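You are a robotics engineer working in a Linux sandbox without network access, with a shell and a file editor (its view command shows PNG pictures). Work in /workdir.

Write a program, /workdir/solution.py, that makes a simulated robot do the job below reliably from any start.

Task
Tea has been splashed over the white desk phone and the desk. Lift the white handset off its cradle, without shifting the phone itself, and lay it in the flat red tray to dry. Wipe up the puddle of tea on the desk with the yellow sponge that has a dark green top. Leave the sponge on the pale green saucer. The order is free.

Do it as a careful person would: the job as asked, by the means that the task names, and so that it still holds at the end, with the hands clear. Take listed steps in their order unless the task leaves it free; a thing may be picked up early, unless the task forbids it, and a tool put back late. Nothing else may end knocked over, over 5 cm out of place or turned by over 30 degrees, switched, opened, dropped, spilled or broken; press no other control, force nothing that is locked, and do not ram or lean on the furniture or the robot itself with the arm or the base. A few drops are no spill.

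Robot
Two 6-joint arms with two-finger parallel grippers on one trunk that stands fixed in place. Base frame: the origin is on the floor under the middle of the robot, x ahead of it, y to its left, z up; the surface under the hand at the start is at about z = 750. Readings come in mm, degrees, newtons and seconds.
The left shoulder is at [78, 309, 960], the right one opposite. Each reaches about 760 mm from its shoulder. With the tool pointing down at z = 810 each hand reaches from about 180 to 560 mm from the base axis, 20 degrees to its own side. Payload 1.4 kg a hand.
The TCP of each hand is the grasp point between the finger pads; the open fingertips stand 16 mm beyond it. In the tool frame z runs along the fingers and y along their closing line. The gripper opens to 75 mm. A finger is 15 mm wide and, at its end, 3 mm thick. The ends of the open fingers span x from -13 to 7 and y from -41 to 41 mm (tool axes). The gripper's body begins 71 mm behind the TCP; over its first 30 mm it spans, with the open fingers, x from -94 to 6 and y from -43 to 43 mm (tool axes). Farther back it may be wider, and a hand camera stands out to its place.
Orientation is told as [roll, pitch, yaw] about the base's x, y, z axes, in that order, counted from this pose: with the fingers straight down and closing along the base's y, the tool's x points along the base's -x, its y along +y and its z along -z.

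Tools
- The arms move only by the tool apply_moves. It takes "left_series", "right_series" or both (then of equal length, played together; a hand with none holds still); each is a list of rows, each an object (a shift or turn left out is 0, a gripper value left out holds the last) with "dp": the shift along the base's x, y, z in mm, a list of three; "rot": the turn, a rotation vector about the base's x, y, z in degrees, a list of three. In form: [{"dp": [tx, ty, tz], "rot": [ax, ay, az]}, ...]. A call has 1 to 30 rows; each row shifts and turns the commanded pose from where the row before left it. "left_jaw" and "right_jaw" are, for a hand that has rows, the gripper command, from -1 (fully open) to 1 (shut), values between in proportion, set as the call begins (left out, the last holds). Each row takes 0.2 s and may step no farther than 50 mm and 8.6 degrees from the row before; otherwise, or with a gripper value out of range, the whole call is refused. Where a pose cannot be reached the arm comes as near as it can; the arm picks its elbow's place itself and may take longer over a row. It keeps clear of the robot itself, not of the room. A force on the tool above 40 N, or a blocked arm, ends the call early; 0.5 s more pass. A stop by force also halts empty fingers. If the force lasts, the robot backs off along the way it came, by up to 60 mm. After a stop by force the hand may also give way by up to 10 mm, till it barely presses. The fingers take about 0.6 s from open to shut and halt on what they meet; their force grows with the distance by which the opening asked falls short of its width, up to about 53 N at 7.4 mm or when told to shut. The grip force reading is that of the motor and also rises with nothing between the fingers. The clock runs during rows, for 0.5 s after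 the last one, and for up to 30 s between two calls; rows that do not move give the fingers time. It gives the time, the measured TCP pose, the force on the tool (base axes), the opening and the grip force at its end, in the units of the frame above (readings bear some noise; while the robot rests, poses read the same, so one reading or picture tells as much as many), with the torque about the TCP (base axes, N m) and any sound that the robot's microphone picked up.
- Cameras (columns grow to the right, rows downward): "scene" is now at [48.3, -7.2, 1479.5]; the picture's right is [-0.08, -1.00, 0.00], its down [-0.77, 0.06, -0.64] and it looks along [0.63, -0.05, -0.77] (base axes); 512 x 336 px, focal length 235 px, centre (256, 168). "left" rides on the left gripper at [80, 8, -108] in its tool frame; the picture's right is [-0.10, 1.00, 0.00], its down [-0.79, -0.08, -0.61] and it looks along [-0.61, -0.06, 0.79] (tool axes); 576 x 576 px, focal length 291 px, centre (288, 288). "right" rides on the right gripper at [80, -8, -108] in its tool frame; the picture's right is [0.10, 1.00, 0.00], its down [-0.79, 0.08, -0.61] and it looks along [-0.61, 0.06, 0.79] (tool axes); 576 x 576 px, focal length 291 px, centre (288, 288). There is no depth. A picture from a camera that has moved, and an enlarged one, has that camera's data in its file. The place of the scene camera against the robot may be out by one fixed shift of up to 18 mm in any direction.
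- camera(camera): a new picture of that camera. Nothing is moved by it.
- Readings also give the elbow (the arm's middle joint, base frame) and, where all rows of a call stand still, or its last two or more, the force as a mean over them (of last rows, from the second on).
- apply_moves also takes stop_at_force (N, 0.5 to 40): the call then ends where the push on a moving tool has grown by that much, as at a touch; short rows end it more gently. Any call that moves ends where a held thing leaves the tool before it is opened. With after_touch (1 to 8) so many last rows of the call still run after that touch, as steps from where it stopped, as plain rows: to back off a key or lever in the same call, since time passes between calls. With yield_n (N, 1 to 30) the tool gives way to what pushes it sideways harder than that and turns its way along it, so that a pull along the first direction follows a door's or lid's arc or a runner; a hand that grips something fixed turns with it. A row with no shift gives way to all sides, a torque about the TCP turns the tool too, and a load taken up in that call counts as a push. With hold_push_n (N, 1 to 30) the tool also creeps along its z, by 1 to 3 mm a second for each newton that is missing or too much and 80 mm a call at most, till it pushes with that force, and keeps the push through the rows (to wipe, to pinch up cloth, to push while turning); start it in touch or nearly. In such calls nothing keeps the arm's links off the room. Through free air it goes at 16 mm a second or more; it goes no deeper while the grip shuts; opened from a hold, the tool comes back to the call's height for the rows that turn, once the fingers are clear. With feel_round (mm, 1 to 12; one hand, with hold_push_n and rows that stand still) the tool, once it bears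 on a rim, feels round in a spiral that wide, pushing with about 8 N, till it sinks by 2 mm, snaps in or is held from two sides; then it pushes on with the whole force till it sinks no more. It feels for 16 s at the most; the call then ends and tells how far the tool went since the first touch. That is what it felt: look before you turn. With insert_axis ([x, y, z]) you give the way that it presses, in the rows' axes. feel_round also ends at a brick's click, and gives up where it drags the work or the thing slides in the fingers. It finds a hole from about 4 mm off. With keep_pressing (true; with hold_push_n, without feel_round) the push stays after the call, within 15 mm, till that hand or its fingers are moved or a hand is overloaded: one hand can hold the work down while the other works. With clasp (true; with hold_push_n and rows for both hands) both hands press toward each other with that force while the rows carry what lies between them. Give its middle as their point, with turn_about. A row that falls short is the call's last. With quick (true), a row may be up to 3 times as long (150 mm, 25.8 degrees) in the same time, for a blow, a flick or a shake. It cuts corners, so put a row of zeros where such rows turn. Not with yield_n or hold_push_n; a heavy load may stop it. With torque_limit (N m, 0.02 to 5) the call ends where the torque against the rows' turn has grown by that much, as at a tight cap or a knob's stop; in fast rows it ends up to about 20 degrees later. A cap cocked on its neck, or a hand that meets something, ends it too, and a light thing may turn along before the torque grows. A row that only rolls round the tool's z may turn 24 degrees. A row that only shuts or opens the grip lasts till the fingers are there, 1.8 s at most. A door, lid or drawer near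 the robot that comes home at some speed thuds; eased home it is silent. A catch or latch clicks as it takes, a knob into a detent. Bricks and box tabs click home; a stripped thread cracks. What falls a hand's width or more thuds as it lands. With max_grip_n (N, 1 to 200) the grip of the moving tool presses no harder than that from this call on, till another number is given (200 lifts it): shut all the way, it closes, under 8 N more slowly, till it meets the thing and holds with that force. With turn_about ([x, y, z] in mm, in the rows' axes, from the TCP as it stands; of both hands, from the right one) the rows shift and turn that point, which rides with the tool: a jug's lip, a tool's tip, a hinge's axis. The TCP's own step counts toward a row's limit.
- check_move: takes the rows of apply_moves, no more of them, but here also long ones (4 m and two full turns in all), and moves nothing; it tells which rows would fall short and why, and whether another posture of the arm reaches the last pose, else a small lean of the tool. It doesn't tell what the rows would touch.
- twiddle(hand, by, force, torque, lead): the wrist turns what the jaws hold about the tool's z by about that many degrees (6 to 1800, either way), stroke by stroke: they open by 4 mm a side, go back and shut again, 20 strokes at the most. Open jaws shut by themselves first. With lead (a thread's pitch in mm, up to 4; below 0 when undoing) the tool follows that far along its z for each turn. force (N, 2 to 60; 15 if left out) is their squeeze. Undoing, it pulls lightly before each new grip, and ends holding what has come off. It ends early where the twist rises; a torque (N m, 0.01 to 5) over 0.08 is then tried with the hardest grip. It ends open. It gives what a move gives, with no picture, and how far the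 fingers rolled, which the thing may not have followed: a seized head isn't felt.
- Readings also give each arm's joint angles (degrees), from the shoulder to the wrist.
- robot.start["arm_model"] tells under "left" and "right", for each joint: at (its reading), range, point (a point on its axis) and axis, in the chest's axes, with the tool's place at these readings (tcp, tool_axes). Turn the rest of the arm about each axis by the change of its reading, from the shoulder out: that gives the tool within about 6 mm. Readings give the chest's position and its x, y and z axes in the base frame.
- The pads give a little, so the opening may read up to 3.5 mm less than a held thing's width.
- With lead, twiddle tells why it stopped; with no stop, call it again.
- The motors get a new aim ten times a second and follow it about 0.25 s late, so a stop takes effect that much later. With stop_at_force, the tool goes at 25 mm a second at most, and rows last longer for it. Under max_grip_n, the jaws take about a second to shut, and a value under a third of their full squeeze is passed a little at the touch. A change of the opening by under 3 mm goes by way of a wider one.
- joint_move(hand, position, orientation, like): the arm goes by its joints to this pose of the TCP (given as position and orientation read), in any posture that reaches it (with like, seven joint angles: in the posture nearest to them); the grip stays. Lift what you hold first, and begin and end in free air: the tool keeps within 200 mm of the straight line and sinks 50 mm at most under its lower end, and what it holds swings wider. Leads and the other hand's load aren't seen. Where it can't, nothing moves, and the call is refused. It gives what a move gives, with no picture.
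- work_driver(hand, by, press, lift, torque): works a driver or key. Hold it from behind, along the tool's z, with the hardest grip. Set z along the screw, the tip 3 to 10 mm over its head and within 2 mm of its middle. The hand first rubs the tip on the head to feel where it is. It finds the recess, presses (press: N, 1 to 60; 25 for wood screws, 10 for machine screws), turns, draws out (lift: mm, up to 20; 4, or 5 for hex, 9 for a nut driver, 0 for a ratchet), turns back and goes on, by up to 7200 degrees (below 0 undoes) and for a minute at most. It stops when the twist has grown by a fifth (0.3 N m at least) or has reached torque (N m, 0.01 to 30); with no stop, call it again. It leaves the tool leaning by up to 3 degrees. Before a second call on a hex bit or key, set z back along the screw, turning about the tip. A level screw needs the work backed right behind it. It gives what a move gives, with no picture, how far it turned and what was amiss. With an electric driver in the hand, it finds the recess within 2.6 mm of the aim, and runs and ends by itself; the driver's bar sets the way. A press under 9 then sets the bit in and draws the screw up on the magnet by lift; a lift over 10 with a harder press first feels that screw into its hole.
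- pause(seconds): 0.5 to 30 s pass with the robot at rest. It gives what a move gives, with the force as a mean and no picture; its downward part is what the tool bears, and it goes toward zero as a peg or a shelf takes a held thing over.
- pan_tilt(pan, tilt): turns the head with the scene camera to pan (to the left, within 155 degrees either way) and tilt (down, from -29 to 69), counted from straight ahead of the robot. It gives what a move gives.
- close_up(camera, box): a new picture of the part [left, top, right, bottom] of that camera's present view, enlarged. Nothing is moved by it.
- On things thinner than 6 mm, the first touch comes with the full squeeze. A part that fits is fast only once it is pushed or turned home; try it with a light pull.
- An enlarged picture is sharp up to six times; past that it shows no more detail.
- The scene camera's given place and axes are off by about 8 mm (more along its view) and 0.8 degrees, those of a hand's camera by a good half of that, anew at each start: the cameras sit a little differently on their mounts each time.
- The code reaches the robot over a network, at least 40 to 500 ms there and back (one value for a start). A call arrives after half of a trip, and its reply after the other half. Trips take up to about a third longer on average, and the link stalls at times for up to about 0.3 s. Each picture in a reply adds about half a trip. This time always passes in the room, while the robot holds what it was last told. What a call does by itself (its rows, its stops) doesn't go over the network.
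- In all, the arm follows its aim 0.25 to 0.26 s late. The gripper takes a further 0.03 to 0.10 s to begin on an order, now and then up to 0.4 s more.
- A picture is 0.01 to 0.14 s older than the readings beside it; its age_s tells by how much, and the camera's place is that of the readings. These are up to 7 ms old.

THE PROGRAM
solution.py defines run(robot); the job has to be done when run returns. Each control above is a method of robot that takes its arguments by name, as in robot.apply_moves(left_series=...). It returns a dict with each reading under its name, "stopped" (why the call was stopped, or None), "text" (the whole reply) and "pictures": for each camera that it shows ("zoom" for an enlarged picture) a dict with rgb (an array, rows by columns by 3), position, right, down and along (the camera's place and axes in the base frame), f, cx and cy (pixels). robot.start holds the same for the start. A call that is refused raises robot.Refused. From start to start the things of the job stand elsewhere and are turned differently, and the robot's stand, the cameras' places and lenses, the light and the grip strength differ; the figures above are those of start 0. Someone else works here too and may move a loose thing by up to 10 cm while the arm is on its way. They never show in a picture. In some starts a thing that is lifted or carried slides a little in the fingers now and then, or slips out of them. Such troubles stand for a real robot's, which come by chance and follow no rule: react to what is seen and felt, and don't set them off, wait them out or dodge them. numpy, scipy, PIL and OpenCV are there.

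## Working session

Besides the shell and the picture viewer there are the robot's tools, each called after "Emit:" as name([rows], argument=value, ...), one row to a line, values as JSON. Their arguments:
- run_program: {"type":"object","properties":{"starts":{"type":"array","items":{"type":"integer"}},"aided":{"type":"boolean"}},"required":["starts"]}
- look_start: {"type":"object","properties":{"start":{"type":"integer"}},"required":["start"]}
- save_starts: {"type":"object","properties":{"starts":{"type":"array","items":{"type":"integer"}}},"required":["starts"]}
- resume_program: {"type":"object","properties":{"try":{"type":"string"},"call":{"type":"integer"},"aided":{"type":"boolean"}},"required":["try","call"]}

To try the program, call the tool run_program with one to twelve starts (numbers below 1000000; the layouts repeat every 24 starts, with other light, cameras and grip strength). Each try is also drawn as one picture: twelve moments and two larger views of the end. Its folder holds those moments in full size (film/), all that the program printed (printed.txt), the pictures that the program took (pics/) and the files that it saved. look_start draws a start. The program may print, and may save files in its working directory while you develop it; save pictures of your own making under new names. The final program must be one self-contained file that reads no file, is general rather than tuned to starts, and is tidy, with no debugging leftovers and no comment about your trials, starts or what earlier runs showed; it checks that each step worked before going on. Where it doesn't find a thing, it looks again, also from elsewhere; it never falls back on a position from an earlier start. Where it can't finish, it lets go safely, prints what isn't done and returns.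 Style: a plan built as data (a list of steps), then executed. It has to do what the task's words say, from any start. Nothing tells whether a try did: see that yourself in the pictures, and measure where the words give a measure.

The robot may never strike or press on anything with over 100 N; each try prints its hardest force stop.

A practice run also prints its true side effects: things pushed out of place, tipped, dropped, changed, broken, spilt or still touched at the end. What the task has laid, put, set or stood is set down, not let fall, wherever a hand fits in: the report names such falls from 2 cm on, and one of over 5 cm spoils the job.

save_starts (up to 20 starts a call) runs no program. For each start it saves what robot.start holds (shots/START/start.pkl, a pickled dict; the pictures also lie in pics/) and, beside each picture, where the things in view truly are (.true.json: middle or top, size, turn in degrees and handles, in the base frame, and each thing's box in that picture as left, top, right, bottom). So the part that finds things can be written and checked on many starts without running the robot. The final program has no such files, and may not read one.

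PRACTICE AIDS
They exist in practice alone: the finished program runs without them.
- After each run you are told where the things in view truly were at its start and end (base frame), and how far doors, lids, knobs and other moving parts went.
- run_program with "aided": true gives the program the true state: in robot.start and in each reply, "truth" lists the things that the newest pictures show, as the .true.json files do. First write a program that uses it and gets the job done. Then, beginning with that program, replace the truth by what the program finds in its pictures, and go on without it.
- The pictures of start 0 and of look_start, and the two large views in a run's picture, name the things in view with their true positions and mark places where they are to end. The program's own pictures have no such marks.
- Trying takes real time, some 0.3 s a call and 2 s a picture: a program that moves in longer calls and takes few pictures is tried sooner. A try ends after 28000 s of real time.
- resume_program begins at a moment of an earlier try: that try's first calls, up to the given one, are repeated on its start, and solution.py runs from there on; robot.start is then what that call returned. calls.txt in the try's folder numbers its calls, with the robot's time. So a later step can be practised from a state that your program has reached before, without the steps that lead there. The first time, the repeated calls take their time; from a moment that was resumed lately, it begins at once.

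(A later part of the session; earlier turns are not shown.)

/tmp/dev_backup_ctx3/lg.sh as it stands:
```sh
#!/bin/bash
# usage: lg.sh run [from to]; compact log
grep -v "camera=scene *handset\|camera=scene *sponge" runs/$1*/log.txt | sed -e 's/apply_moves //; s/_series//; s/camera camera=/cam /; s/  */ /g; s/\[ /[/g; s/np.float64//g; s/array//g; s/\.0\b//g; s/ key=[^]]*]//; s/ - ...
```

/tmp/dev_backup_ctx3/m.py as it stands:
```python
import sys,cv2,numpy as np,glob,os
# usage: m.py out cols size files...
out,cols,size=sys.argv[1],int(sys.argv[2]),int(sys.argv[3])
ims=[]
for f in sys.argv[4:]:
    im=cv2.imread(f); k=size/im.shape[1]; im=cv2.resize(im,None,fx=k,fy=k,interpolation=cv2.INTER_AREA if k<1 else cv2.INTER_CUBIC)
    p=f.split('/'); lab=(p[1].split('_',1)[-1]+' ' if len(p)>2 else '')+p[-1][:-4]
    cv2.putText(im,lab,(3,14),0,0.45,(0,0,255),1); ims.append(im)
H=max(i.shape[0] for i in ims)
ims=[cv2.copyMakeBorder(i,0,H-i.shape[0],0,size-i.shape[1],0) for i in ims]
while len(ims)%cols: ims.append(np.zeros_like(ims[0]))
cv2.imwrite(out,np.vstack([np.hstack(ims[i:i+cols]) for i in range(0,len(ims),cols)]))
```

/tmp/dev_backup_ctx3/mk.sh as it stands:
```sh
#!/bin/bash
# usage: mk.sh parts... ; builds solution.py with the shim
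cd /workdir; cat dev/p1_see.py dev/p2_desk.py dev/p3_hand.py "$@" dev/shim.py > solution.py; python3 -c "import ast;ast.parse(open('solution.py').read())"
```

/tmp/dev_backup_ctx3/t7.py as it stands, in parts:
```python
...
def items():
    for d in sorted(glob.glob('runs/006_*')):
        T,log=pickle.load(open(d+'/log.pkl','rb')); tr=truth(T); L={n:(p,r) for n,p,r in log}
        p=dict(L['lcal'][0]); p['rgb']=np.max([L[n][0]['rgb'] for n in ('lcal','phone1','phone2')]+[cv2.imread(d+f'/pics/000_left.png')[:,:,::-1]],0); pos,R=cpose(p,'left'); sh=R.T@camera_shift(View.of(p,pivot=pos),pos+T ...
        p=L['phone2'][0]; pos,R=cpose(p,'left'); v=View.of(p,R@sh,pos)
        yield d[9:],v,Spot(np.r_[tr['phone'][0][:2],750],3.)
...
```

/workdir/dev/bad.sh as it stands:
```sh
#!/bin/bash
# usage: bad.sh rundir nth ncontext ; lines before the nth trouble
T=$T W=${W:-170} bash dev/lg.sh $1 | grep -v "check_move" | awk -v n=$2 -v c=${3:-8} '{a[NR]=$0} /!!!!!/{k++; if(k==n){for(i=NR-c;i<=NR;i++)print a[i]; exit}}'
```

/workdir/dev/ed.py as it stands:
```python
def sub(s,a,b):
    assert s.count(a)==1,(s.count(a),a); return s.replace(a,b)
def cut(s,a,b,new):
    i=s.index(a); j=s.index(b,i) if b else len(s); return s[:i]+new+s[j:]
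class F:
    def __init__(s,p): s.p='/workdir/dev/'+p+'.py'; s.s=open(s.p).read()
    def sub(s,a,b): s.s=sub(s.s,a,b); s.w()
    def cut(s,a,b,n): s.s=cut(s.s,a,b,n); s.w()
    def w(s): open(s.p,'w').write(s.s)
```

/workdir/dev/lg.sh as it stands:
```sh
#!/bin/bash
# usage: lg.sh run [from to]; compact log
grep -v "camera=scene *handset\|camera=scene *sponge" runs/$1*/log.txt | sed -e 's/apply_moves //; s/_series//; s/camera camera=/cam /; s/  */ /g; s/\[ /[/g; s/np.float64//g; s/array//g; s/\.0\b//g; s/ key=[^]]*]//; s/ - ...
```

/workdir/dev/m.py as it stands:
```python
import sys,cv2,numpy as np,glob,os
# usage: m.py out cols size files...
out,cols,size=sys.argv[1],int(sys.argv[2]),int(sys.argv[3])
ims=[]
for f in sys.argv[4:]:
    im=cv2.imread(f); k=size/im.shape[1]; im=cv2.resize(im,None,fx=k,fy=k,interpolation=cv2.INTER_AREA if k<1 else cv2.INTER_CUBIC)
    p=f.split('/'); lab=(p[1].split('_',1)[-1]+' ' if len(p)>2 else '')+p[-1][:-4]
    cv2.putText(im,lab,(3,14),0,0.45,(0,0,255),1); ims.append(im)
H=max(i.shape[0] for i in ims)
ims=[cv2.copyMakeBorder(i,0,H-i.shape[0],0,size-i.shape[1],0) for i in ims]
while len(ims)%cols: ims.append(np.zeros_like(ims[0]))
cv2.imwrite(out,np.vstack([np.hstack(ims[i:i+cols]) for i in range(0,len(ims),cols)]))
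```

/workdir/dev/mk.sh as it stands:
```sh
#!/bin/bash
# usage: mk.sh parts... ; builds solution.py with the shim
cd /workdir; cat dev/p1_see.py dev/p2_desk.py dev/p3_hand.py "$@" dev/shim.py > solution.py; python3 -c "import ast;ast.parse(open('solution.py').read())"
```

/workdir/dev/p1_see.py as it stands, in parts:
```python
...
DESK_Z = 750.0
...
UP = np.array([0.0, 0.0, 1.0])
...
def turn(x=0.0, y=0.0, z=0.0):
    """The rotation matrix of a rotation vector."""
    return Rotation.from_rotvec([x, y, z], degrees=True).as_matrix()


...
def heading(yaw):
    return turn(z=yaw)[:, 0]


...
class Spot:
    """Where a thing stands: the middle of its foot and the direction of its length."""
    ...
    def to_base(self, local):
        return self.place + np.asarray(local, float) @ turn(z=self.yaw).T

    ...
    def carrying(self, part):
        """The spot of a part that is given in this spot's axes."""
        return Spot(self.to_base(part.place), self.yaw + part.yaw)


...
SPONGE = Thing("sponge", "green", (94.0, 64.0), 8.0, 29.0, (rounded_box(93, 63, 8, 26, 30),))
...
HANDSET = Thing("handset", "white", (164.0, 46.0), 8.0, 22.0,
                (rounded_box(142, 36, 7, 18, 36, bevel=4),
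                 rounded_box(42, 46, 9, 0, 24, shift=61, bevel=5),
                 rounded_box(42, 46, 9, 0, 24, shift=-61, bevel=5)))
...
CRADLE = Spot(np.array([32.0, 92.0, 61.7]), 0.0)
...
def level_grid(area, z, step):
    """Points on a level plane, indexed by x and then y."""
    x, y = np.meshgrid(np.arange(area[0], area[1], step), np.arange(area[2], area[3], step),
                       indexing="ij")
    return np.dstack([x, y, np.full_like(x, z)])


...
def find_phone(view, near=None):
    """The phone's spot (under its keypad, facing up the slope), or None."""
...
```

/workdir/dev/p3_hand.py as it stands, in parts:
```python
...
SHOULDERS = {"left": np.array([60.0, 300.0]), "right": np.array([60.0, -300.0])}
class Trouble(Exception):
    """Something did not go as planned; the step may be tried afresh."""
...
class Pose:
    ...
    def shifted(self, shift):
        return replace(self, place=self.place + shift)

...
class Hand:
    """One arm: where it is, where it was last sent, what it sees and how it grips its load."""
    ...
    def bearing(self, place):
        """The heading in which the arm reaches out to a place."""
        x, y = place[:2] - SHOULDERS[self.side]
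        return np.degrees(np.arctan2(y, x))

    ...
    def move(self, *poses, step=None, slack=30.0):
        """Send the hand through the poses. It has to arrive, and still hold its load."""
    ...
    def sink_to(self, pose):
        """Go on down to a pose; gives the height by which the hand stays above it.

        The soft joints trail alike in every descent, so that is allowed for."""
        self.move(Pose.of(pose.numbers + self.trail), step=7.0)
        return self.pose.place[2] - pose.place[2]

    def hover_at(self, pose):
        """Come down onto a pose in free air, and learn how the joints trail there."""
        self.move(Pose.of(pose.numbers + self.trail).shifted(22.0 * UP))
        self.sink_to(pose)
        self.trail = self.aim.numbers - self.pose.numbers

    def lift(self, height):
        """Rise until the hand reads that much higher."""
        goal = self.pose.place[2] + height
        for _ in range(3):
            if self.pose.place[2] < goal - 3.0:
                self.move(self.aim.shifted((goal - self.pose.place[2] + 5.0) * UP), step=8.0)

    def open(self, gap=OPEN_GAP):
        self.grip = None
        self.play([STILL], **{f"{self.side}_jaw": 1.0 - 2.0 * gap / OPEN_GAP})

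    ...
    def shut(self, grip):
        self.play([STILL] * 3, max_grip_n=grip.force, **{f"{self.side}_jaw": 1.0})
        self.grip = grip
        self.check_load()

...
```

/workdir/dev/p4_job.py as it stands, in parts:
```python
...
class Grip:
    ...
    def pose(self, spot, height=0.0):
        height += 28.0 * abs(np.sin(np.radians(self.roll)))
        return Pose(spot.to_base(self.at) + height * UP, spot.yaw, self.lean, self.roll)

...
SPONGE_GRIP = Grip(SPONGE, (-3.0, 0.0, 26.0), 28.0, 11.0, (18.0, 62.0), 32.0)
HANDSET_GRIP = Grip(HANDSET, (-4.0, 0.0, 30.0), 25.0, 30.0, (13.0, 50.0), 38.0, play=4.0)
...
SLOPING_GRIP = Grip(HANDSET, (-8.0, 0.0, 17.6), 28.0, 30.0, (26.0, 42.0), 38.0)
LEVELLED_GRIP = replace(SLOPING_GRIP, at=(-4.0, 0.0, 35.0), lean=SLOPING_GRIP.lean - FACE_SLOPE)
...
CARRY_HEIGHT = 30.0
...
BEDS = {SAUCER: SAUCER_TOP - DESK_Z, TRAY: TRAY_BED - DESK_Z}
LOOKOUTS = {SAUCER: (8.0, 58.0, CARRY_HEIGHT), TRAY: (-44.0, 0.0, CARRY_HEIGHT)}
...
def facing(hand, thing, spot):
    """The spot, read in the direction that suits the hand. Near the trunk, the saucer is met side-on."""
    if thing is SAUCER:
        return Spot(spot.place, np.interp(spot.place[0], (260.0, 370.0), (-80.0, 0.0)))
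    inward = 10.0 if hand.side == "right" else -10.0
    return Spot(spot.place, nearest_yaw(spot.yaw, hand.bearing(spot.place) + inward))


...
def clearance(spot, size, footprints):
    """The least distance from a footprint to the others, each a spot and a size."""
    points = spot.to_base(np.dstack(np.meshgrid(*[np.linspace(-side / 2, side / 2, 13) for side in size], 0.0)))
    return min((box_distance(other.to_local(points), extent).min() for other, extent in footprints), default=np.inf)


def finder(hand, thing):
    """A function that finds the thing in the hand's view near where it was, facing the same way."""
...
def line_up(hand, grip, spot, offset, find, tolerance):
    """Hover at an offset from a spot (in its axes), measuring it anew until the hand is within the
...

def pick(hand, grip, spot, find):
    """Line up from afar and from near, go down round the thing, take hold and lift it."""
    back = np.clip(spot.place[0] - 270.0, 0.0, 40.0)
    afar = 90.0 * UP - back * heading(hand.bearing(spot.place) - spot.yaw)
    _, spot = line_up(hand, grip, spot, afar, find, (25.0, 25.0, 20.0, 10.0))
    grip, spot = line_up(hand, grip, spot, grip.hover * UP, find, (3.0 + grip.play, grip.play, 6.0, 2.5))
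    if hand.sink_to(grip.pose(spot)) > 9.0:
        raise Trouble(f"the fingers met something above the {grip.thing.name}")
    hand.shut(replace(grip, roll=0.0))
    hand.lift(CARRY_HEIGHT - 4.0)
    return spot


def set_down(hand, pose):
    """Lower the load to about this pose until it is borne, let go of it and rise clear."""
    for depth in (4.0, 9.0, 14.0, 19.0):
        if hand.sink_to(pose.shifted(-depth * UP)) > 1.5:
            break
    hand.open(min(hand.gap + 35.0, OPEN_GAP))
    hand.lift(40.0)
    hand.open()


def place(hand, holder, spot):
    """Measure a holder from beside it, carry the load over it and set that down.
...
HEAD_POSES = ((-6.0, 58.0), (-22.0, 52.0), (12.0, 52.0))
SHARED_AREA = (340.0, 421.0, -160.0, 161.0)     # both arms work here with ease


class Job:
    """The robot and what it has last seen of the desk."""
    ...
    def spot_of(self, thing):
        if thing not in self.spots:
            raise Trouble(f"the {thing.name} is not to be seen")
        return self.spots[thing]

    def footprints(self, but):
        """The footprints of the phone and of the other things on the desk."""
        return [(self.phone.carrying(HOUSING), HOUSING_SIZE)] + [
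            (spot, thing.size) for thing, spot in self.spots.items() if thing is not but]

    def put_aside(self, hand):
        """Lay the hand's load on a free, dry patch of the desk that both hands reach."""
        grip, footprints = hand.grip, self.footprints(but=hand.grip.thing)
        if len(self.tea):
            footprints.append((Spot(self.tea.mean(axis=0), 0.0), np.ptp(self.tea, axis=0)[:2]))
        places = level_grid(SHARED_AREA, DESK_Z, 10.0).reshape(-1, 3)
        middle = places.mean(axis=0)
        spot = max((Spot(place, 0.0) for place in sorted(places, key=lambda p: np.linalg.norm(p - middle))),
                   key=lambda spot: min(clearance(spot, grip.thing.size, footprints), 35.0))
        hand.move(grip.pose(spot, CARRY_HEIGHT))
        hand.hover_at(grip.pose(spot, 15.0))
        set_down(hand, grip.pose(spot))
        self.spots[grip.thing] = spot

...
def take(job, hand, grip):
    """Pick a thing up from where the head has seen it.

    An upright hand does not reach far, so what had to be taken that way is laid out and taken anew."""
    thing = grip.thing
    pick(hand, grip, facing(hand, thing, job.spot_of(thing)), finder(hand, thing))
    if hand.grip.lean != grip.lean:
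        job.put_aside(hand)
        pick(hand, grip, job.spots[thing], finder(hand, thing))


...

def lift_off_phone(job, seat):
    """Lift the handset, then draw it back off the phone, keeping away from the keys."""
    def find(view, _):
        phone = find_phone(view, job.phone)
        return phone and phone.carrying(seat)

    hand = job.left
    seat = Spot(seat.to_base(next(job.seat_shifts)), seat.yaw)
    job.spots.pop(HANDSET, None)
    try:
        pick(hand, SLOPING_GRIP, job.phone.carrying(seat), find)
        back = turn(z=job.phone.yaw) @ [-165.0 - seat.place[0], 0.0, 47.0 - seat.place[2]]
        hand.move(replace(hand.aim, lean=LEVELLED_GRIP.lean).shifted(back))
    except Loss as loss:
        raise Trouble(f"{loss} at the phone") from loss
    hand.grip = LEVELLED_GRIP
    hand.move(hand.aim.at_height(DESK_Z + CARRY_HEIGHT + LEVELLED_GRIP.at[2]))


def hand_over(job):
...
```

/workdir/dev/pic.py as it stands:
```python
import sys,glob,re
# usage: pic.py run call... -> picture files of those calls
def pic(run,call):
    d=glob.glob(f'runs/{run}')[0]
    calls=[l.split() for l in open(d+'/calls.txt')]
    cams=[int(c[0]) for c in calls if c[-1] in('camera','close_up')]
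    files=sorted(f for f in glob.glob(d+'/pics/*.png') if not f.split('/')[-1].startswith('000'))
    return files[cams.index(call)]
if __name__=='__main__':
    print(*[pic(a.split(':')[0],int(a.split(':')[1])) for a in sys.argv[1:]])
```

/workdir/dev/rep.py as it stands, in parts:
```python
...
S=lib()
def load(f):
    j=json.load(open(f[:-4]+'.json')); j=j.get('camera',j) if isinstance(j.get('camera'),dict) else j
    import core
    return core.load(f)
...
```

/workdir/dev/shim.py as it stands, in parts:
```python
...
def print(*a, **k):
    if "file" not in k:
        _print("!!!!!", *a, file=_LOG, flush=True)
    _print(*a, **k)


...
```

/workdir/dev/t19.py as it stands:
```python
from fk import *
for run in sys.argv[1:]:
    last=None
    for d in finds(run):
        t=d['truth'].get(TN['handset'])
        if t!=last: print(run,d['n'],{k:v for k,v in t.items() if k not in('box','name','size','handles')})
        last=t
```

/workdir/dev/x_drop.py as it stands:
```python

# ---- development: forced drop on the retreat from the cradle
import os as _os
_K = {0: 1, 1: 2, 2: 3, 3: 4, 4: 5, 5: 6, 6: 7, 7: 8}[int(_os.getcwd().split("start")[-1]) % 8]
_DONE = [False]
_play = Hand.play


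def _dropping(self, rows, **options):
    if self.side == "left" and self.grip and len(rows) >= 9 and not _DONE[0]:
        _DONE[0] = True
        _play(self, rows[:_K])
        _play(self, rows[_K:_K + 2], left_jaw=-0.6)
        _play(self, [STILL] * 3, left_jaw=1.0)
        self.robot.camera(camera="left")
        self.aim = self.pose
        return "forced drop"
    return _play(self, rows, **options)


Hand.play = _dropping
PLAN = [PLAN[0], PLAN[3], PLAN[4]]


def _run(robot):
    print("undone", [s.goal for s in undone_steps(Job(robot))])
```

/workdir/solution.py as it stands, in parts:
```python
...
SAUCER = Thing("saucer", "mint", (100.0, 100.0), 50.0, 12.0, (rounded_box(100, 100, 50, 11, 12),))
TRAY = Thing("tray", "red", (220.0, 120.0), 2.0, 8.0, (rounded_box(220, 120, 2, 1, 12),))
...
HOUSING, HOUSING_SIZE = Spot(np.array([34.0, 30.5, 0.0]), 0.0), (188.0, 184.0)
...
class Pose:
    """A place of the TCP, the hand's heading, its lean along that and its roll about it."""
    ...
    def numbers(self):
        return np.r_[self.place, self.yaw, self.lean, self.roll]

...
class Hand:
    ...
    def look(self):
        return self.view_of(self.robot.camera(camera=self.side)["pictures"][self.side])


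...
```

```bash
cd /workdir && python3 dev/t19.py 019_start1 019_start3 019_start5 019_start6 | sed "s/'//g; s/\.0//g" | cut -c1-120 | awk '{k=$1 $4 $5 $6; if(k!=p)print; p=k}'; for k in 1 3 5 6; do echo "== $k"; bash dev/bad.sh 019_start$k 2 9 | grep -v "sponge\|saucer\|tray"; done
```

```text
019_start1 5 {centre: [569, 175, 811], yaw: -87, tilt: 13, foot_top_z: [775, 847]}
019_start1 42 {centre: [468, 184, 790], yaw: -106, tilt: 16, foot_top_z: [750, 830]}
019_start3 5 {centre: [569, 225, 811], yaw: -87, tilt: 13, foot_top_z: [775, 847]}
019_start3 50 {centre: [459, 233, 789], yaw: -106, tilt: 15, foot_top_z: [750, 828]}
019_start5 5 {centre: [519, 175, 811], yaw: -87, tilt: 13, foot_top_z: [775, 847]}
019_start5 46 {centre: [382, 164, 793], yaw: -87, tilt: 18, foot_top_z: [750, 836]}
019_start5 134 {centre: [330, 71, 768], yaw: -92, tilt: 0, foot_top_z: [750, 786]}
019_start5 150 {centre: [539, -233, 800], yaw: -3, tilt: 6, foot_top_z: [775, 825]}
019_start5 153 {centre: [547, -179, 797], yaw: 0, tilt: 6, foot_top_z: [773, 822]}
019_start5 161 {centre: [548, -178, 772], yaw: 0, tilt: 0, foot_top_z: [754, 790]}
019_start6 5 {centre: [569, 275, 811], yaw: -87, tilt: 13, foot_top_z: [775, 847]}
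019_start6 38 {centre: [418, 264, 791], yaw: -85, tilt: 16, foot_top_z: [750, 832]}
019_start6 112 {centre: [389, -107, 768], yaw: -90, tilt: 0, foot_top_z: [750, 786]}
019_start6 135 {centre: [594, -126, 804], yaw: 1, tilt: 17, foot_top_z: [777, 831]}
019_start6 138 {centre: [609, -77, 804], yaw: 0, tilt: 17, foot_top_z: [778, 830]}
019_start6 146 {centre: [614, -78, 772], yaw: 2, tilt: 0, foot_top_z: [754, 790]}
== 1
43 left=8r [70 -246.1 -50 ] [299.6 172.3 964.3] [2.9 10 -0.4] gap74.6 f0.1
45 left=5r [116.1 34 -40.5] [416.9 207.3 930.2] [-12.5 29.6 -0.6] gap74.6 f0.1
46 left=4r [0 0 -22] [417.7 207 907.6] [-12.4 29.6 -0.6] gap74.6 f0
47 cam left
 find_phone (([544.8, 74.9, 750.3]), (1))
49 left=2r [33.6 -9.4 -39.7] [449.6 198.3 863.8] [-13.9 27.4 0.1] gap74.6 f0.1
50 left=4r [0 0 -22] [453.4 196.4 846.2] [-14 27.7 0.1] gap74.6 f0.1
51 cam left
 find_phone None
!!!!! Trouble: the left hand does not see what it was sent to
== 3
 find_thing handset (([464.8, 268.2, 750 ]), (169.5))
51 left=6r [70 -176.5 -50 ] [300.5 241 965.9] [4.3 10.6 -0.9] gap74.9 f0
53 left=5r [88.7 27.2 -47.7] [388.2 266.7 919.9] [-10.5 27.9 -0.3] gap74.9 f0.1
54 left=4r [0 0 -22] [389 265.6 898.1] [-10.9 27.8 -0.2] gap74.9 f0.1
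55 cam left
 find_phone None
!!!!! Trouble: the left hand does not see what it was sent to
== 5
 find_phone (([499.5, 82.2, 751.8]), (4.7))
53 left=2r [45.4 -4.7 -27.8] [362.5 170.7 866.2] [5.1 27.6 0.6] gap74.8 f0
54 left=4r [0 0 -22] [366.8 169 848.4] [5.2 28.1 0.4] gap74.8 f0.1
55 cam left
 find_phone (([494.3, 86.9, 752.5]), (7.4))
57 left=1r [-9.1 -2.2 21.7] [353.3 170.1 860.2] [7.8 26.6 0.8] gap74.8 f0.1
58 left=4r [0 0 -22] [357.7 166.6 847.4] [7.8 27.7 -0.1] gap74.8 f0.1
59 cam left
 find_phone None
!!!!! Trouble: the left hand does not see what it was sent to
== 6
 find_phone (([549.8, 178.7, 748.2]), (2.4))
45 left=2r [49.2 2.2 -33.2] [399.5 270.4 863.5] [8.9 27.7 0.3] gap74.4 f0.1
46 left=4r [0 0 -22] [404.3 270.3 844.3] [8.7 28.2 0.1] gap74.4 f0.1
47 cam left
 find_phone (([544.5, 177.8, 750.3]), (2.4))
49 left=1r [-7.6 -0.1 23.6] [390.9 271.8 858.3] [8.7 26.9 0.4] gap74.4 f0.2
50 left=4r [0 0 -22] [395.4 270.9 845.4] [8.7 28.2 0.2] gap74.4 f0.1
51 cam left
 find_phone None
!!!!! Trouble: the left hand does not see what it was sent to
```

```bash
cd /workdir && python3 dev/m.py dev/a.png 4 380 $(python3 dev/pic.py 019_start1:51 019_start3:55 019_start5:59 019_start6:51); grep -n "!!!!!\|=====" runs/019_start6/log.txt; T=1 W=250 bash dev/lg.sh 019_start6 | awk '/^(9[0-9]|1[01][0-9]) /{p=1} /^12[0-9] /{p=0} p' | grep -v "check_move\|find_phone\|find_thing \(tr\|sa\)" | sed -E 's/ (saucer|tray)=\[[^]]*\]( y-?[0-9]+ t[0-9]+)?( top[0-9]+)?//g' | cut -c1-170
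```

```text
1:===== find the phone and the puddle
12:===== result True
13:===== lift the handset off its cradle
47:!!!!! Trouble: the left hand does not hold the handset at the phone
75:!!!!! Trouble: the left hand does not see what it was sent to
98:!!!!! Trouble: the left hand does not see what it was sent to
110:===== result False
111:===== lay the handset in the tray
146:!!!!! Trouble: the left hand was stopped: out of reach
150:!!!!! Trouble: the left hand was stopped: out of reach
209:===== result True
210:!!!!! undone ['lift the handset off its cradle']
90 left=6r [0.8 -1.6 -39.7] [418.1 275.1 804.4] [7.5 28 0 ] F[0.1, -0.6, 2.3] gap74.4 f0
91 left=3r [0 0 0] max_grip_n=30 left_jaw=1 [417.9 274.4 804.2] [7.5 28 -0.2] F[-1.3, 0.5, 3.4] gap36.3 f26.9
92 left=4r [0 0 31] [409.3 275 821.6] [7.6 25.8 0.4] F[-0.2, 0, -5] gap36.2 f26.4
93 left=2r [0 0 13.6] [409.2 275.4 835.1] [7.6 25.8 0.4] F[-0.1, 0.3, -3.7] gap36.2 f26.2
94 left=3r [-45.9 -3 8 ] [364.3 272.1 845.1] [7.4 14.1 0.6] F[2.5, 0, -4.5] gap36.2 f26.4
95 left=2r [0 0 -35.5] [369.7 271 818.8] [7.6 15.3 0.3] F[0.2, 0.3, 0.9] gap36.2 f26.3
96 left=22r [35.9 -432.8 0 ] [400.6 -116.2 818.1] [0.6 15.1 -0.1] F[-4.6, 7.5, -0.5] gap35.7 f28 TEXT left hand out of reach, approached as far as the arm can: row 20 (ro
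97 left=4r [0 0 0] [400.5 -116.4 818.3] [0.5 15.1 -0.2] F[-2.3, 3.9, -2.2] gap35.7 f28.1
!!!!! Trouble: the left hand was stopped: out of reach
98 left=2r [0 0 15] [400.5 -115.9 831.2] [0.5 15.3 -0.4] F[-1.4, 1.8, 0.4] gap35.7 f28.5
99 left=3r [5.4 -43.8 -18.1] [400.5 -116 831.4] [0.5 15.3 -0.4] F[-0.2, 1.8, 0.4] gap35.7 f28.5 TEXT left hand out of reach, approached as far as the arm can: row 1 (row 
100 left=4r [0 0 0] [400.5 -116 831.4] [0.5 15.3 -0.4] F[-0.4, 1.9, 0.1] gap35.7 f29.3
!!!!! Trouble: the left hand was stopped: out of reach
101 left=2r [0 0 -10] [396 -111.1 805.3] [0.5 13.7 1.6] F[3.5, -3.9, -2.7] gap35.7 f28.5
102 left=2r [0 0 -10] [397.6 -113.1 802.1] [0.6 14.3 0.8] F[1.4, -2.1, -2] gap35.7 f28.2
103 left=2r [0 0 -10] [397.7 -112.7 796.7] [0.6 14.6 0.8] F[8.5, -10.2, 0.1] gap35.7 f28.3
104 left=2r [0 0 -10] [398.2 -112.5 793.1] [0.7 14.9 0.7] F[2, -2.7, 1.8] gap35.7 f28.9
105 left=2r [0 0 -10] [398.5 -112.2 790 ] [0.7 15 0.6] F[6.1, -7.7, 3.4] gap35.7 f28.3
106 left=2r [0 0 -10] [398.6 -112.2 788.5] [0.7 15.1 0.4] F[6.2, -6.7, 5.3] gap35.7 f28.6
107 left=1r [0 0 0] left_jaw=-1 [396.4 -101.8 792.3] [1.1 14.1 2.4] F[-0.1, 2.1, 1.6] gap74.6 f0
108 left=6r [0 0 60] [403.8 -115.7 836.9] [0.9 16.3 -0.6] F[-3.2, 4.7, 1.4] gap74.7 f0.1
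109 right=1r [0 0 0] right_jaw=-1 [232.2 -420.6 1008.4] [-20.2 0.3 -0.2] F[-1.3, 0.4, -1.2] gap75.1 f0.2
110 left=23r [-170.5 536 178.6] [230.1 419.5 1009.2] [20.3 0.4 0.5] F[-0.8, -1.6, -1.7] gap74.7 f0
112 close_up camera=scene box=[214, 108, 304, 183] handset=[389, -107, 768] y-90 t0 sponge=[390, -177, 766] top782
 find_thing handset None
114 close_up camera=scene box=[121, 108, 415, 256] handset=[389, -107, 768] y-90 t0 sponge=[390, -177, 766] top782
 find_thing sponge (([384.1, -180.7, 750 ]), (10.1))
 find_thing handset (([388.4, -109.3, 750 ]), (0.5))
117 right=10r [119.8 290.6 -118 ] [347.2 -131.1 890.7] [0.6 24.5 -0.1] F[-3.8, -3.4, -0.9] gap75.1 f0
118 right=4r [0 0 -22] [351.6 -128.7 872.6] [0.5 25 0.3] F[-0.2, -0.1, 0.8] gap75.1 f0
119 cam right handset=[389, -107, 768] y-90 t0 sponge=[390, -177, 766] top782
 find_thing handset (([393.6, -112.8, 749.6]), (-2))
```

View /workdir/dev/a.png

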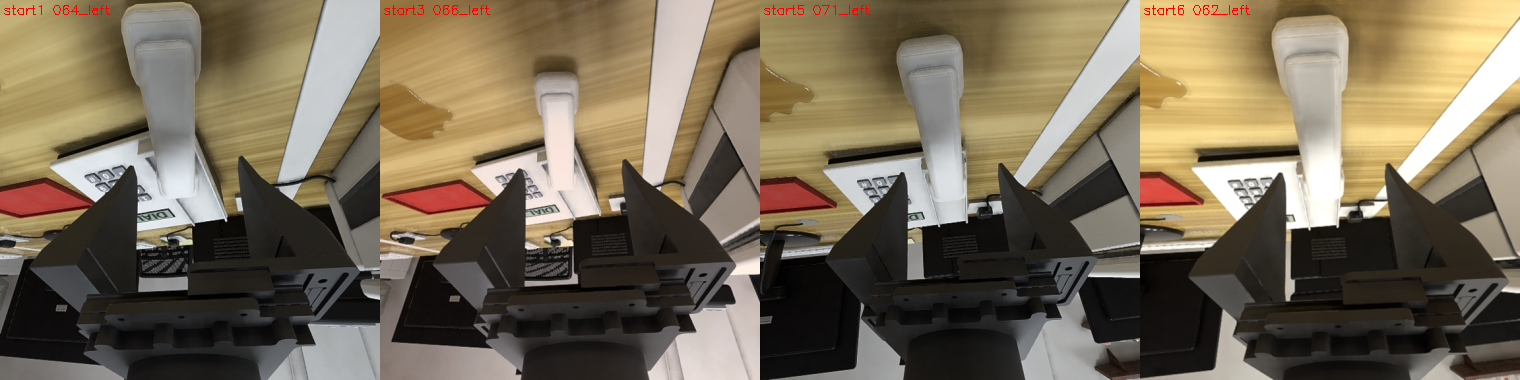

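```bash
cd /workdir && cat > dev/e7.py <<'EOF'
from ed import F
p=F('p4_job')
p.cut('def pick(','def set_down(','''def approach(hand, grip, spot, find):
    """Line up above a thing, from afar and then from near. Gives what `line_up` gives."""
    back = np.clip(spot.place[0] - 270.0, 0.0, 40.0)
    afar = 90.0 * UP - back * heading(hand.bearing(spot.place) - spot.yaw)
    _, spot = line_up(hand, grip, spot, afar, find, (25.0, 25.0, 20.0, 10.0))
    return line_up(hand, grip, spot, grip.hover * UP, find, (3.0 + grip.play, grip.play, 6.0, 2.5))


def take_hold(hand, grip, spot):
    """From above a thing: go down round it, shut the fingers and lift it."""
    if hand.sink_to(grip.pose(spot)) > 9.0:
        raise Trouble(f"the fingers met something above the {grip.thing.name}")
    hand.shut(replace(grip, roll=0.0))
    hand.lift(CARRY_HEIGHT - 4.0)


''')
p.sub('''    pick(hand, grip, facing(hand, thing, job.spot_of(thing)), finder(hand, thing))
    if hand.grip.lean != grip.lean:
        job.put_aside(hand)
        pick(hand, grip, job.spots[thing], finder(hand, thing))
''','''    take_hold(hand, *approach(hand, grip, facing(hand, thing, job.spot_of(thing)), finder(hand, thing)))
    if hand.grip.lean != grip.lean:
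        job.put_aside(hand)
        take_hold(hand, *approach(hand, grip, job.spots[thing], finder(hand, thing)))
''')
p.cut('def lift_off_phone(','    except Loss as loss','''def lift_off_phone(job, seat):
    """Line up over the cradle, where the keypad is in view, and go on from there to the handset's seat.
    Lift the handset, then draw it back off the phone, keeping away from the keys."""
    def find(view, _):
        phone = find_phone(view, job.phone)
        return phone and phone.carrying(CRADLE)

    hand, phone_axes = job.left, turn(z=job.phone.yaw)
    grip, spot = approach(hand, SLOPING_GRIP, job.phone.carrying(CRADLE), find)
    middle = seat.to_base(next(job.seat_shifts))
    if np.any(middle != CRADLE.place):
        spot = Spot(spot.place + phone_axes @ (middle - CRADLE.place), spot.yaw + seat.yaw)
        hand.hover_at(grip.pose(spot, grip.hover))
    job.spots.pop(HANDSET, None)
    try:
        take_hold(hand, grip, spot)
        back = phone_axes @ [-165.0 - middle[0], 0.0, 47.0 - middle[2]]
        hand.move(replace(hand.aim, lean=LEVELLED_GRIP.lean).shifted(back))
''')
p.sub('''        places = level_grid(SHARED_AREA, DESK_Z, 10.0).reshape(-1, 3)
        middle = places.mean(axis=0)
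''','''        places = level_grid(SHARED_AREA, DESK_Z, 10.0).reshape(-1, 3)
        middle = places.mean(axis=0)
        places = places[np.linalg.norm(places[:, :2] - SHOULDERS[hand.side], axis=1) < EASY_REACH]
''')
p.sub('''SHARED_AREA = (340.0, 421.0, -160.0, 161.0)     # both arms work here with ease
''','''SHARED_AREA = (340.0, 421.0, -160.0, 161.0)     # both arms can pick things up here
EASY_REACH = 520.0
''')
EOF
python3 dev/e7.py; cat > dev/t20.py <<'EOF'
from rep import *
np.set_printoptions(precision=0,suppress=True)
for k in range(24):
    T={}
    for f in glob.glob(f'shots/{k}/**/*.true.json',recursive=True):
        j=json.load(open(f)); j=j if isinstance(j,list) else j.get('things',j)
        for t in j: T[t['name']]=t
    c=lambda n:np.array(T[n].get('centre') or T[n].get('middle'),float)
    sa,tr=c('saucer'),c('void card tray'); sa[2]=tr[2]=750
    hand=type('H',(),dict(side='right',bearing=S.Hand.bearing))()
    sp=S.facing(hand,S.SAUCER,S.Spot(sa,0))
    a,b=np.array([380,0,750,0.]),np.r_[tr+[0,-60,0],90]
    cl=min(S.clearance(S.Spot(p[:3],p[3]),S.HANDSET.size,[(sp,S.SPONGE.size)]) for p in np.linspace(a,b,30))
    ph=S.Spot(np.r_[c('cordless phone handset')[:2]-[26,94],750],3.5).carrying(S.HOUSING)
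    c2=min(S.clearance(S.Spot(p[:3],p[3]),S.HANDSET.size,[(ph,S.HOUSING_SIZE)]) for p in np.linspace(a,b,30))
    print(k,sa[:2],tr[:2],c('sponge')[:2],round(cl),round(c2),end=' | ' if k%2==0 else '\n')
EOF
python3 dev/t20.py
```

```text
0 [ 477. -310.] [ 600. -120.] [ 474. -108.] 43 48 | 1 [ 409. -453.] [ 600. -170.] [ 466. -146.] 161 8
2 [ 393. -300.] [600. -70.] [ 388. -154.] 116 94 | 3 [ 324. -397.] [ 600. -120.] [341. -88.] 222 48
4 [ 361. -312.] [ 600. -120.] [ 299. -159.] 116 48 | 5 [ 456. -403.] [ 550. -170.] [ 290. -131.] 64 -6
6 [ 388. -260.] [600. -70.] [353. -44.] 84 94 | 7 [ 399. -330.] [ 600. -120.] [ 438. -157.] 104 48
8 [ 424. -391.] [ 600. -170.] [ 337. -210.] 103 8 | 9 [ 308. -361.] [ 600. -120.] [298. -61.] 203 48
10 [ 454. -325.] [ 600. -120.] [ 396. -100.] 68 48 | 11 [ 523. -354.] [ 600. -120.] [ 409. -141.] 60 48
12 [ 359. -281.] [550. -70.] [245. -89.] 100 93 | 13 [ 434. -297.] [600. -70.] [ 337. -109.] 92 94
14 [ 368. -361.] [ 600. -120.] [333. -91.] 148 48 | 15 [ 522. -385.] [ 600. -170.] [ 451. -135.] 42 8
16 [ 529. -276.] [600. -70.] [ 341. -163.] 32 94 | 17 [ 334. -418.] [ 550. -170.] [ 332. -201.] 165 -6
18 [ 432. -419.] [ 600. -120.] [ 350. -154.] 158 48 | 19 [ 339. -264.] [ 600. -120.] [443. -94.] 102 48
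20 [ 378. -273.] [ 600. -120.] [ 457. -110.] 73 48 | 21 [ 355. -248.] [550. -70.] [ 376. -109.] 78 93
22 [ 323. -320.] [600. -70.] [419. -72.] 186 94 | 23 [ 509. -374.] [ 600. -170.] [ 369. -222.] 37 8
```

```bash
cd /workdir && cat > dev/e8.py <<'EOF'
from ed import F
p=F('p4_job')
p.cut('def place(hand, holder, spot):','# ---------------------------------------------------------------- what the robot knows','')
p.sub('''    def footprints(self, but):
        """The footprints of the phone and of the other things on the desk."""
        return [(self.phone.carrying(HOUSING), HOUSING_SIZE)] + [
            (spot, thing.size) for thing, spot in self.spots.items() if thing is not but]
''','''    def footprints(self, *but):
        """The footprints of the phone and of the other things on the desk."""
        return [(self.phone.carrying(HOUSING), HOUSING_SIZE)] + [
            (spot, thing.size) for thing, spot in self.spots.items() if thing not in but]

    def steer_clear(self, hand, goal):
        """Loads are carried low. If the straight way to a spot grazes something tall, go round it half way."""
        grip = hand.grip
        tall = self.footprints(grip.thing, SAUCER, TRAY)
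        start, end = np.r_[hand.pose.place[:2], DESK_Z, hand.pose.yaw], np.r_[goal.place[:2], DESK_Z, goal.yaw]

        def cost(via):
            way = np.vstack([np.linspace(start, via, 8), np.linspace(via, end, 8)])
            gaps = np.array([clearance(Spot(point[:3], point[3]), grip.thing.size, tall) for point in way])
            return np.maximum(20.0 - gaps, 0.0).sum() + 0.03 * np.linalg.norm(via - vias[0])

        vias = [(start + end) / 2 + [x, y, 0.0, 0.0] for x in (0, -25, -50) for y in (0, -30, 30, -60, 60)]
        via = min(vias, key=cost)
        if via is not vias[0]:
            hand.move(grip.pose(Spot(via[:3], via[3]), CARRY_HEIGHT + 5.0))

    def place(self, hand, holder):
        """Measure a holder from beside it, carry the load over it and set that down.

        If a last look from above shows the holder somewhere else, it is measured anew."""
        find, seen = finder(hand, holder), facing(hand, holder, self.spot_of(holder))
        self.steer_clear(hand, Spot(seen.to_base(LOOKOUTS[holder]), seen.yaw))
        for _ in range(2):
            grip, spot = line_up(hand, hand.grip, seen, LOOKOUTS[holder], find, (22.0, 22.0, 15.0, 12.0))
            hand.hover_at(grip.pose(spot, CARRY_HEIGHT - 4.0))
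            seen = find(hand.look(), spot)
            if seen is None or np.linalg.norm((seen.place - spot.place)[:2]) < 35.0:
                break
        set_down(hand, grip.pose(spot, BEDS[holder]))
        self.spots[holder] = self.spots[grip.thing] = spot
''')
p.sub("self.footprints(but=hand.grip.thing)","self.footprints(hand.grip.thing)")
p.sub("job.footprints(but=SPONGE)","job.footprints(SPONGE)")
p.sub("        hand.move(grip.pose(spot, CARRY_HEIGHT))\n        hand.hover_at","        self.steer_clear(hand, spot)\n        hand.move(grip.pose(spot, CARRY_HEIGHT))\n        hand.hover_at")
p.sub("        hand.hover_at(SPONGE_GRIP.pose(first, 18.0))\n","        job.steer_clear(hand, first)\n        hand.hover_at(SPONGE_GRIP.pose(first, 18.0))\n")
p.sub("    job.spots[SPONGE] = job.spots[SAUCER] = place(job.right, SAUCER, job.spot_of(SAUCER))\n","    job.place(job.right, SAUCER)\n")
p.sub('''    hand = job.right
    tray = job.spot_of(TRAY)
    take(job, hand, HANDSET_GRIP)
    job.spots[HANDSET] = job.spots[TRAY] = place(hand, TRAY, tray)
''','''    take(job, job.right, HANDSET_GRIP)
    job.place(job.right, TRAY)
''')
EOF
python3 dev/e8.py; cat > dev/t21.py <<'EOF'
from rep import *
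import types,time
np.set_printoptions(precision=0,suppress=True)
def test(dx,dy,start,goal,grip,sponge):
    j=S.Job.__new__(S.Job); j.phone=S.Spot(np.array([545.5+dx,127.5+dy,750]),3.5); j.spots={S.SPONGE:S.Spot(np.r_[sponge,750.],0)}
    mv=[]
    h=types.SimpleNamespace(grip=grip,pose=S.Pose(np.r_[start[:2],810.],start[2],25),move=lambda p:mv.append(p))
    t=time.time(); j.steer_clear(h,S.Spot(np.r_[goal[:2],750.],goal[2])); t=time.time()-t
    pts=[np.array(start,float)]+[np.r_[p.place[:2]+4*S.heading(p.yaw)[:2],p.yaw] for p in mv]+[np.array(goal,float)]
    c=lambda P:min(S.clearance(S.Spot(np.r_[p[:2],750],p[2]),grip.thing.size,j.footprints(grip.thing)) for a,b in zip(P,P[1:]) for p in np.linspace(a,b,20))
    print(start,goal,'via',pts[1:-1],'straight',round(c([pts[0],pts[-1]])),'bent',round(c(pts)),round(t,2))
H=S.HANDSET_GRIP
test(-50,-50,(366,-59,0),(550,-214,90),H,(456,-403))
test(-50,-50,(330,71,0),(550,-214,90),H,(456,-403))
test(-50,-50,(310,100,0),(550,-214,90),H,(456,-403))
test(0,-50,(380,-40,0),(600,-214,90),H,(509,-374))
test(0,-50,(380,60,10),(600,-214,90),H,(509,-374))
test(0,0,(380,0,0),(600,-164,90),H,(477,-310))
test(0,0,(380,100,0),(600,-164,90),H,(477,-310))
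test(0,0,(380,-100,0),(600,-164,90),H,(339,-264))
test(-50,-50,(325,160,8),(366,-59,0),H,(456,-403))
test(0,0,(375,210,3),(380,0,0),H,(456,-403))
test(0,-50,(466,-146,0),(400,-10,40),S.SPONGE_GRIP,(456,-403))
EOF
python3 dev/t21.py; bash dev/mk.sh dev/p4_job.py; sed -i 's/^PLAN = .*/PLAN = [PLAN[0], PLAN[2], PLAN[3], PLAN[4]]/' dev/x_drop.py; cat dev/x_drop.py >> solution.py
```

```text
(366, -59, 0) (550, -214, 90) via [] straight 49 bent 49 0.06
(330, 71, 0) (550, -214, 90) via [array([ 390., -132.,   45.])] straight -23 bent 6 0.06
(310, 100, 0) (550, -214, 90) via [array([ 380., -117.,   45.])] straight -23 bent 13 0.09
(380, -40, 0) (600, -214, 90) via [] straight 36 bent 36 0.05
(380, 60, 10) (600, -214, 90) via [array([ 440., -137.,   50.])] straight -19 bent 7 0.06
(380, 0, 0) (600, -164, 90) via [] straight 44 bent 44 0.08
(380, 100, 0) (600, -164, 90) via [array([440., -92.,  45.])] straight -17 bent 11 0.08
(380, -100, 0) (600, -164, 90) via [] straight 48 bent 48 0.08
(325, 160, 8) (366, -59, 0) via [array([296.,  20.,   4.])] straight 1 bent 22 0.08
(375, 210, 3) (380, 0, 0) via [] straight 23 bent 23 0.07
(466, -146, 0) (400, -10, 40) via [] straight 37 bent 37 0.06
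```

```bash
cd /workdir && cat > dev/e9.py <<'EOF'
from ed import F
p=F('p4_job')
p.cut('''        grip = hand.grip
        tall =''','    def place(','''        def spot_at(numbers):
            return Spot(np.r_[numbers[:2], DESK_Z], numbers[2])

        def cost(via):
            way = np.vstack([np.linspace(start, via, 8), np.linspace(via, end, 8)])
            gaps = np.array([clearance(spot_at(point), grip.thing.size, tall) for point in way])
            return np.maximum(20.0 - gaps, 0.0).sum() + 0.03 * np.linalg.norm(via - half_way)

        grip = hand.grip
        tall = self.footprints(grip.thing, SAUCER, TRAY)
        start, end = np.r_[hand.pose.place[:2], hand.pose.yaw], np.r_[goal.place[:2], goal.yaw]
        half_way = (start + end) / 2
        bends = [half_way + [x, y, 0.0] for x in (0, -30, -60) for y in range(-90, 91, 30)]
        via = min([half_way] + [bend for bend in bends if grip.pose(spot_at(bend), CARRY_HEIGHT).clears_trunk], key=cost)
        if via is not half_way:
            hand.move(grip.pose(spot_at(via), CARRY_HEIGHT + 5.0))

''')
EOF
python3 dev/e9.py; python3 dev/t21.py;  bash dev/mk.sh dev/p4_job.py; cat dev/x_drop.py >> solution.py
```

```text
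(366, -59, 0) (550, -214, 90) via [] straight 49 bent 49 0.09
(330, 71, 0) (550, -214, 90) via [array([ 380., -162.,   45.])] straight -23 bent 12 0.08
(310, 100, 0) (550, -214, 90) via [array([ 370., -147.,   45.])] straight -23 bent 22 0.08
(380, -40, 0) (600, -214, 90) via [] straight 36 bent 36 0.08
(380, 60, 10) (600, -214, 90) via [array([ 430., -167.,   50.])] straight -19 bent 12 0.11
(380, 0, 0) (600, -164, 90) via [] straight 44 bent 44 0.1
(380, 100, 0) (600, -164, 90) via [array([ 430., -122.,   45.])] straight -17 bent 16 0.08
(380, -100, 0) (600, -164, 90) via [] straight 48 bent 48 0.09
(325, 160, 8) (366, -59, 0) via [array([316., -10.,   4.])] straight 1 bent 22 0.06
(375, 210, 3) (380, 0, 0) via [] straight 23 bent 23 0.09
(466, -146, 0) (400, -10, 40) via [] straight 37 bent 37 0.08
```

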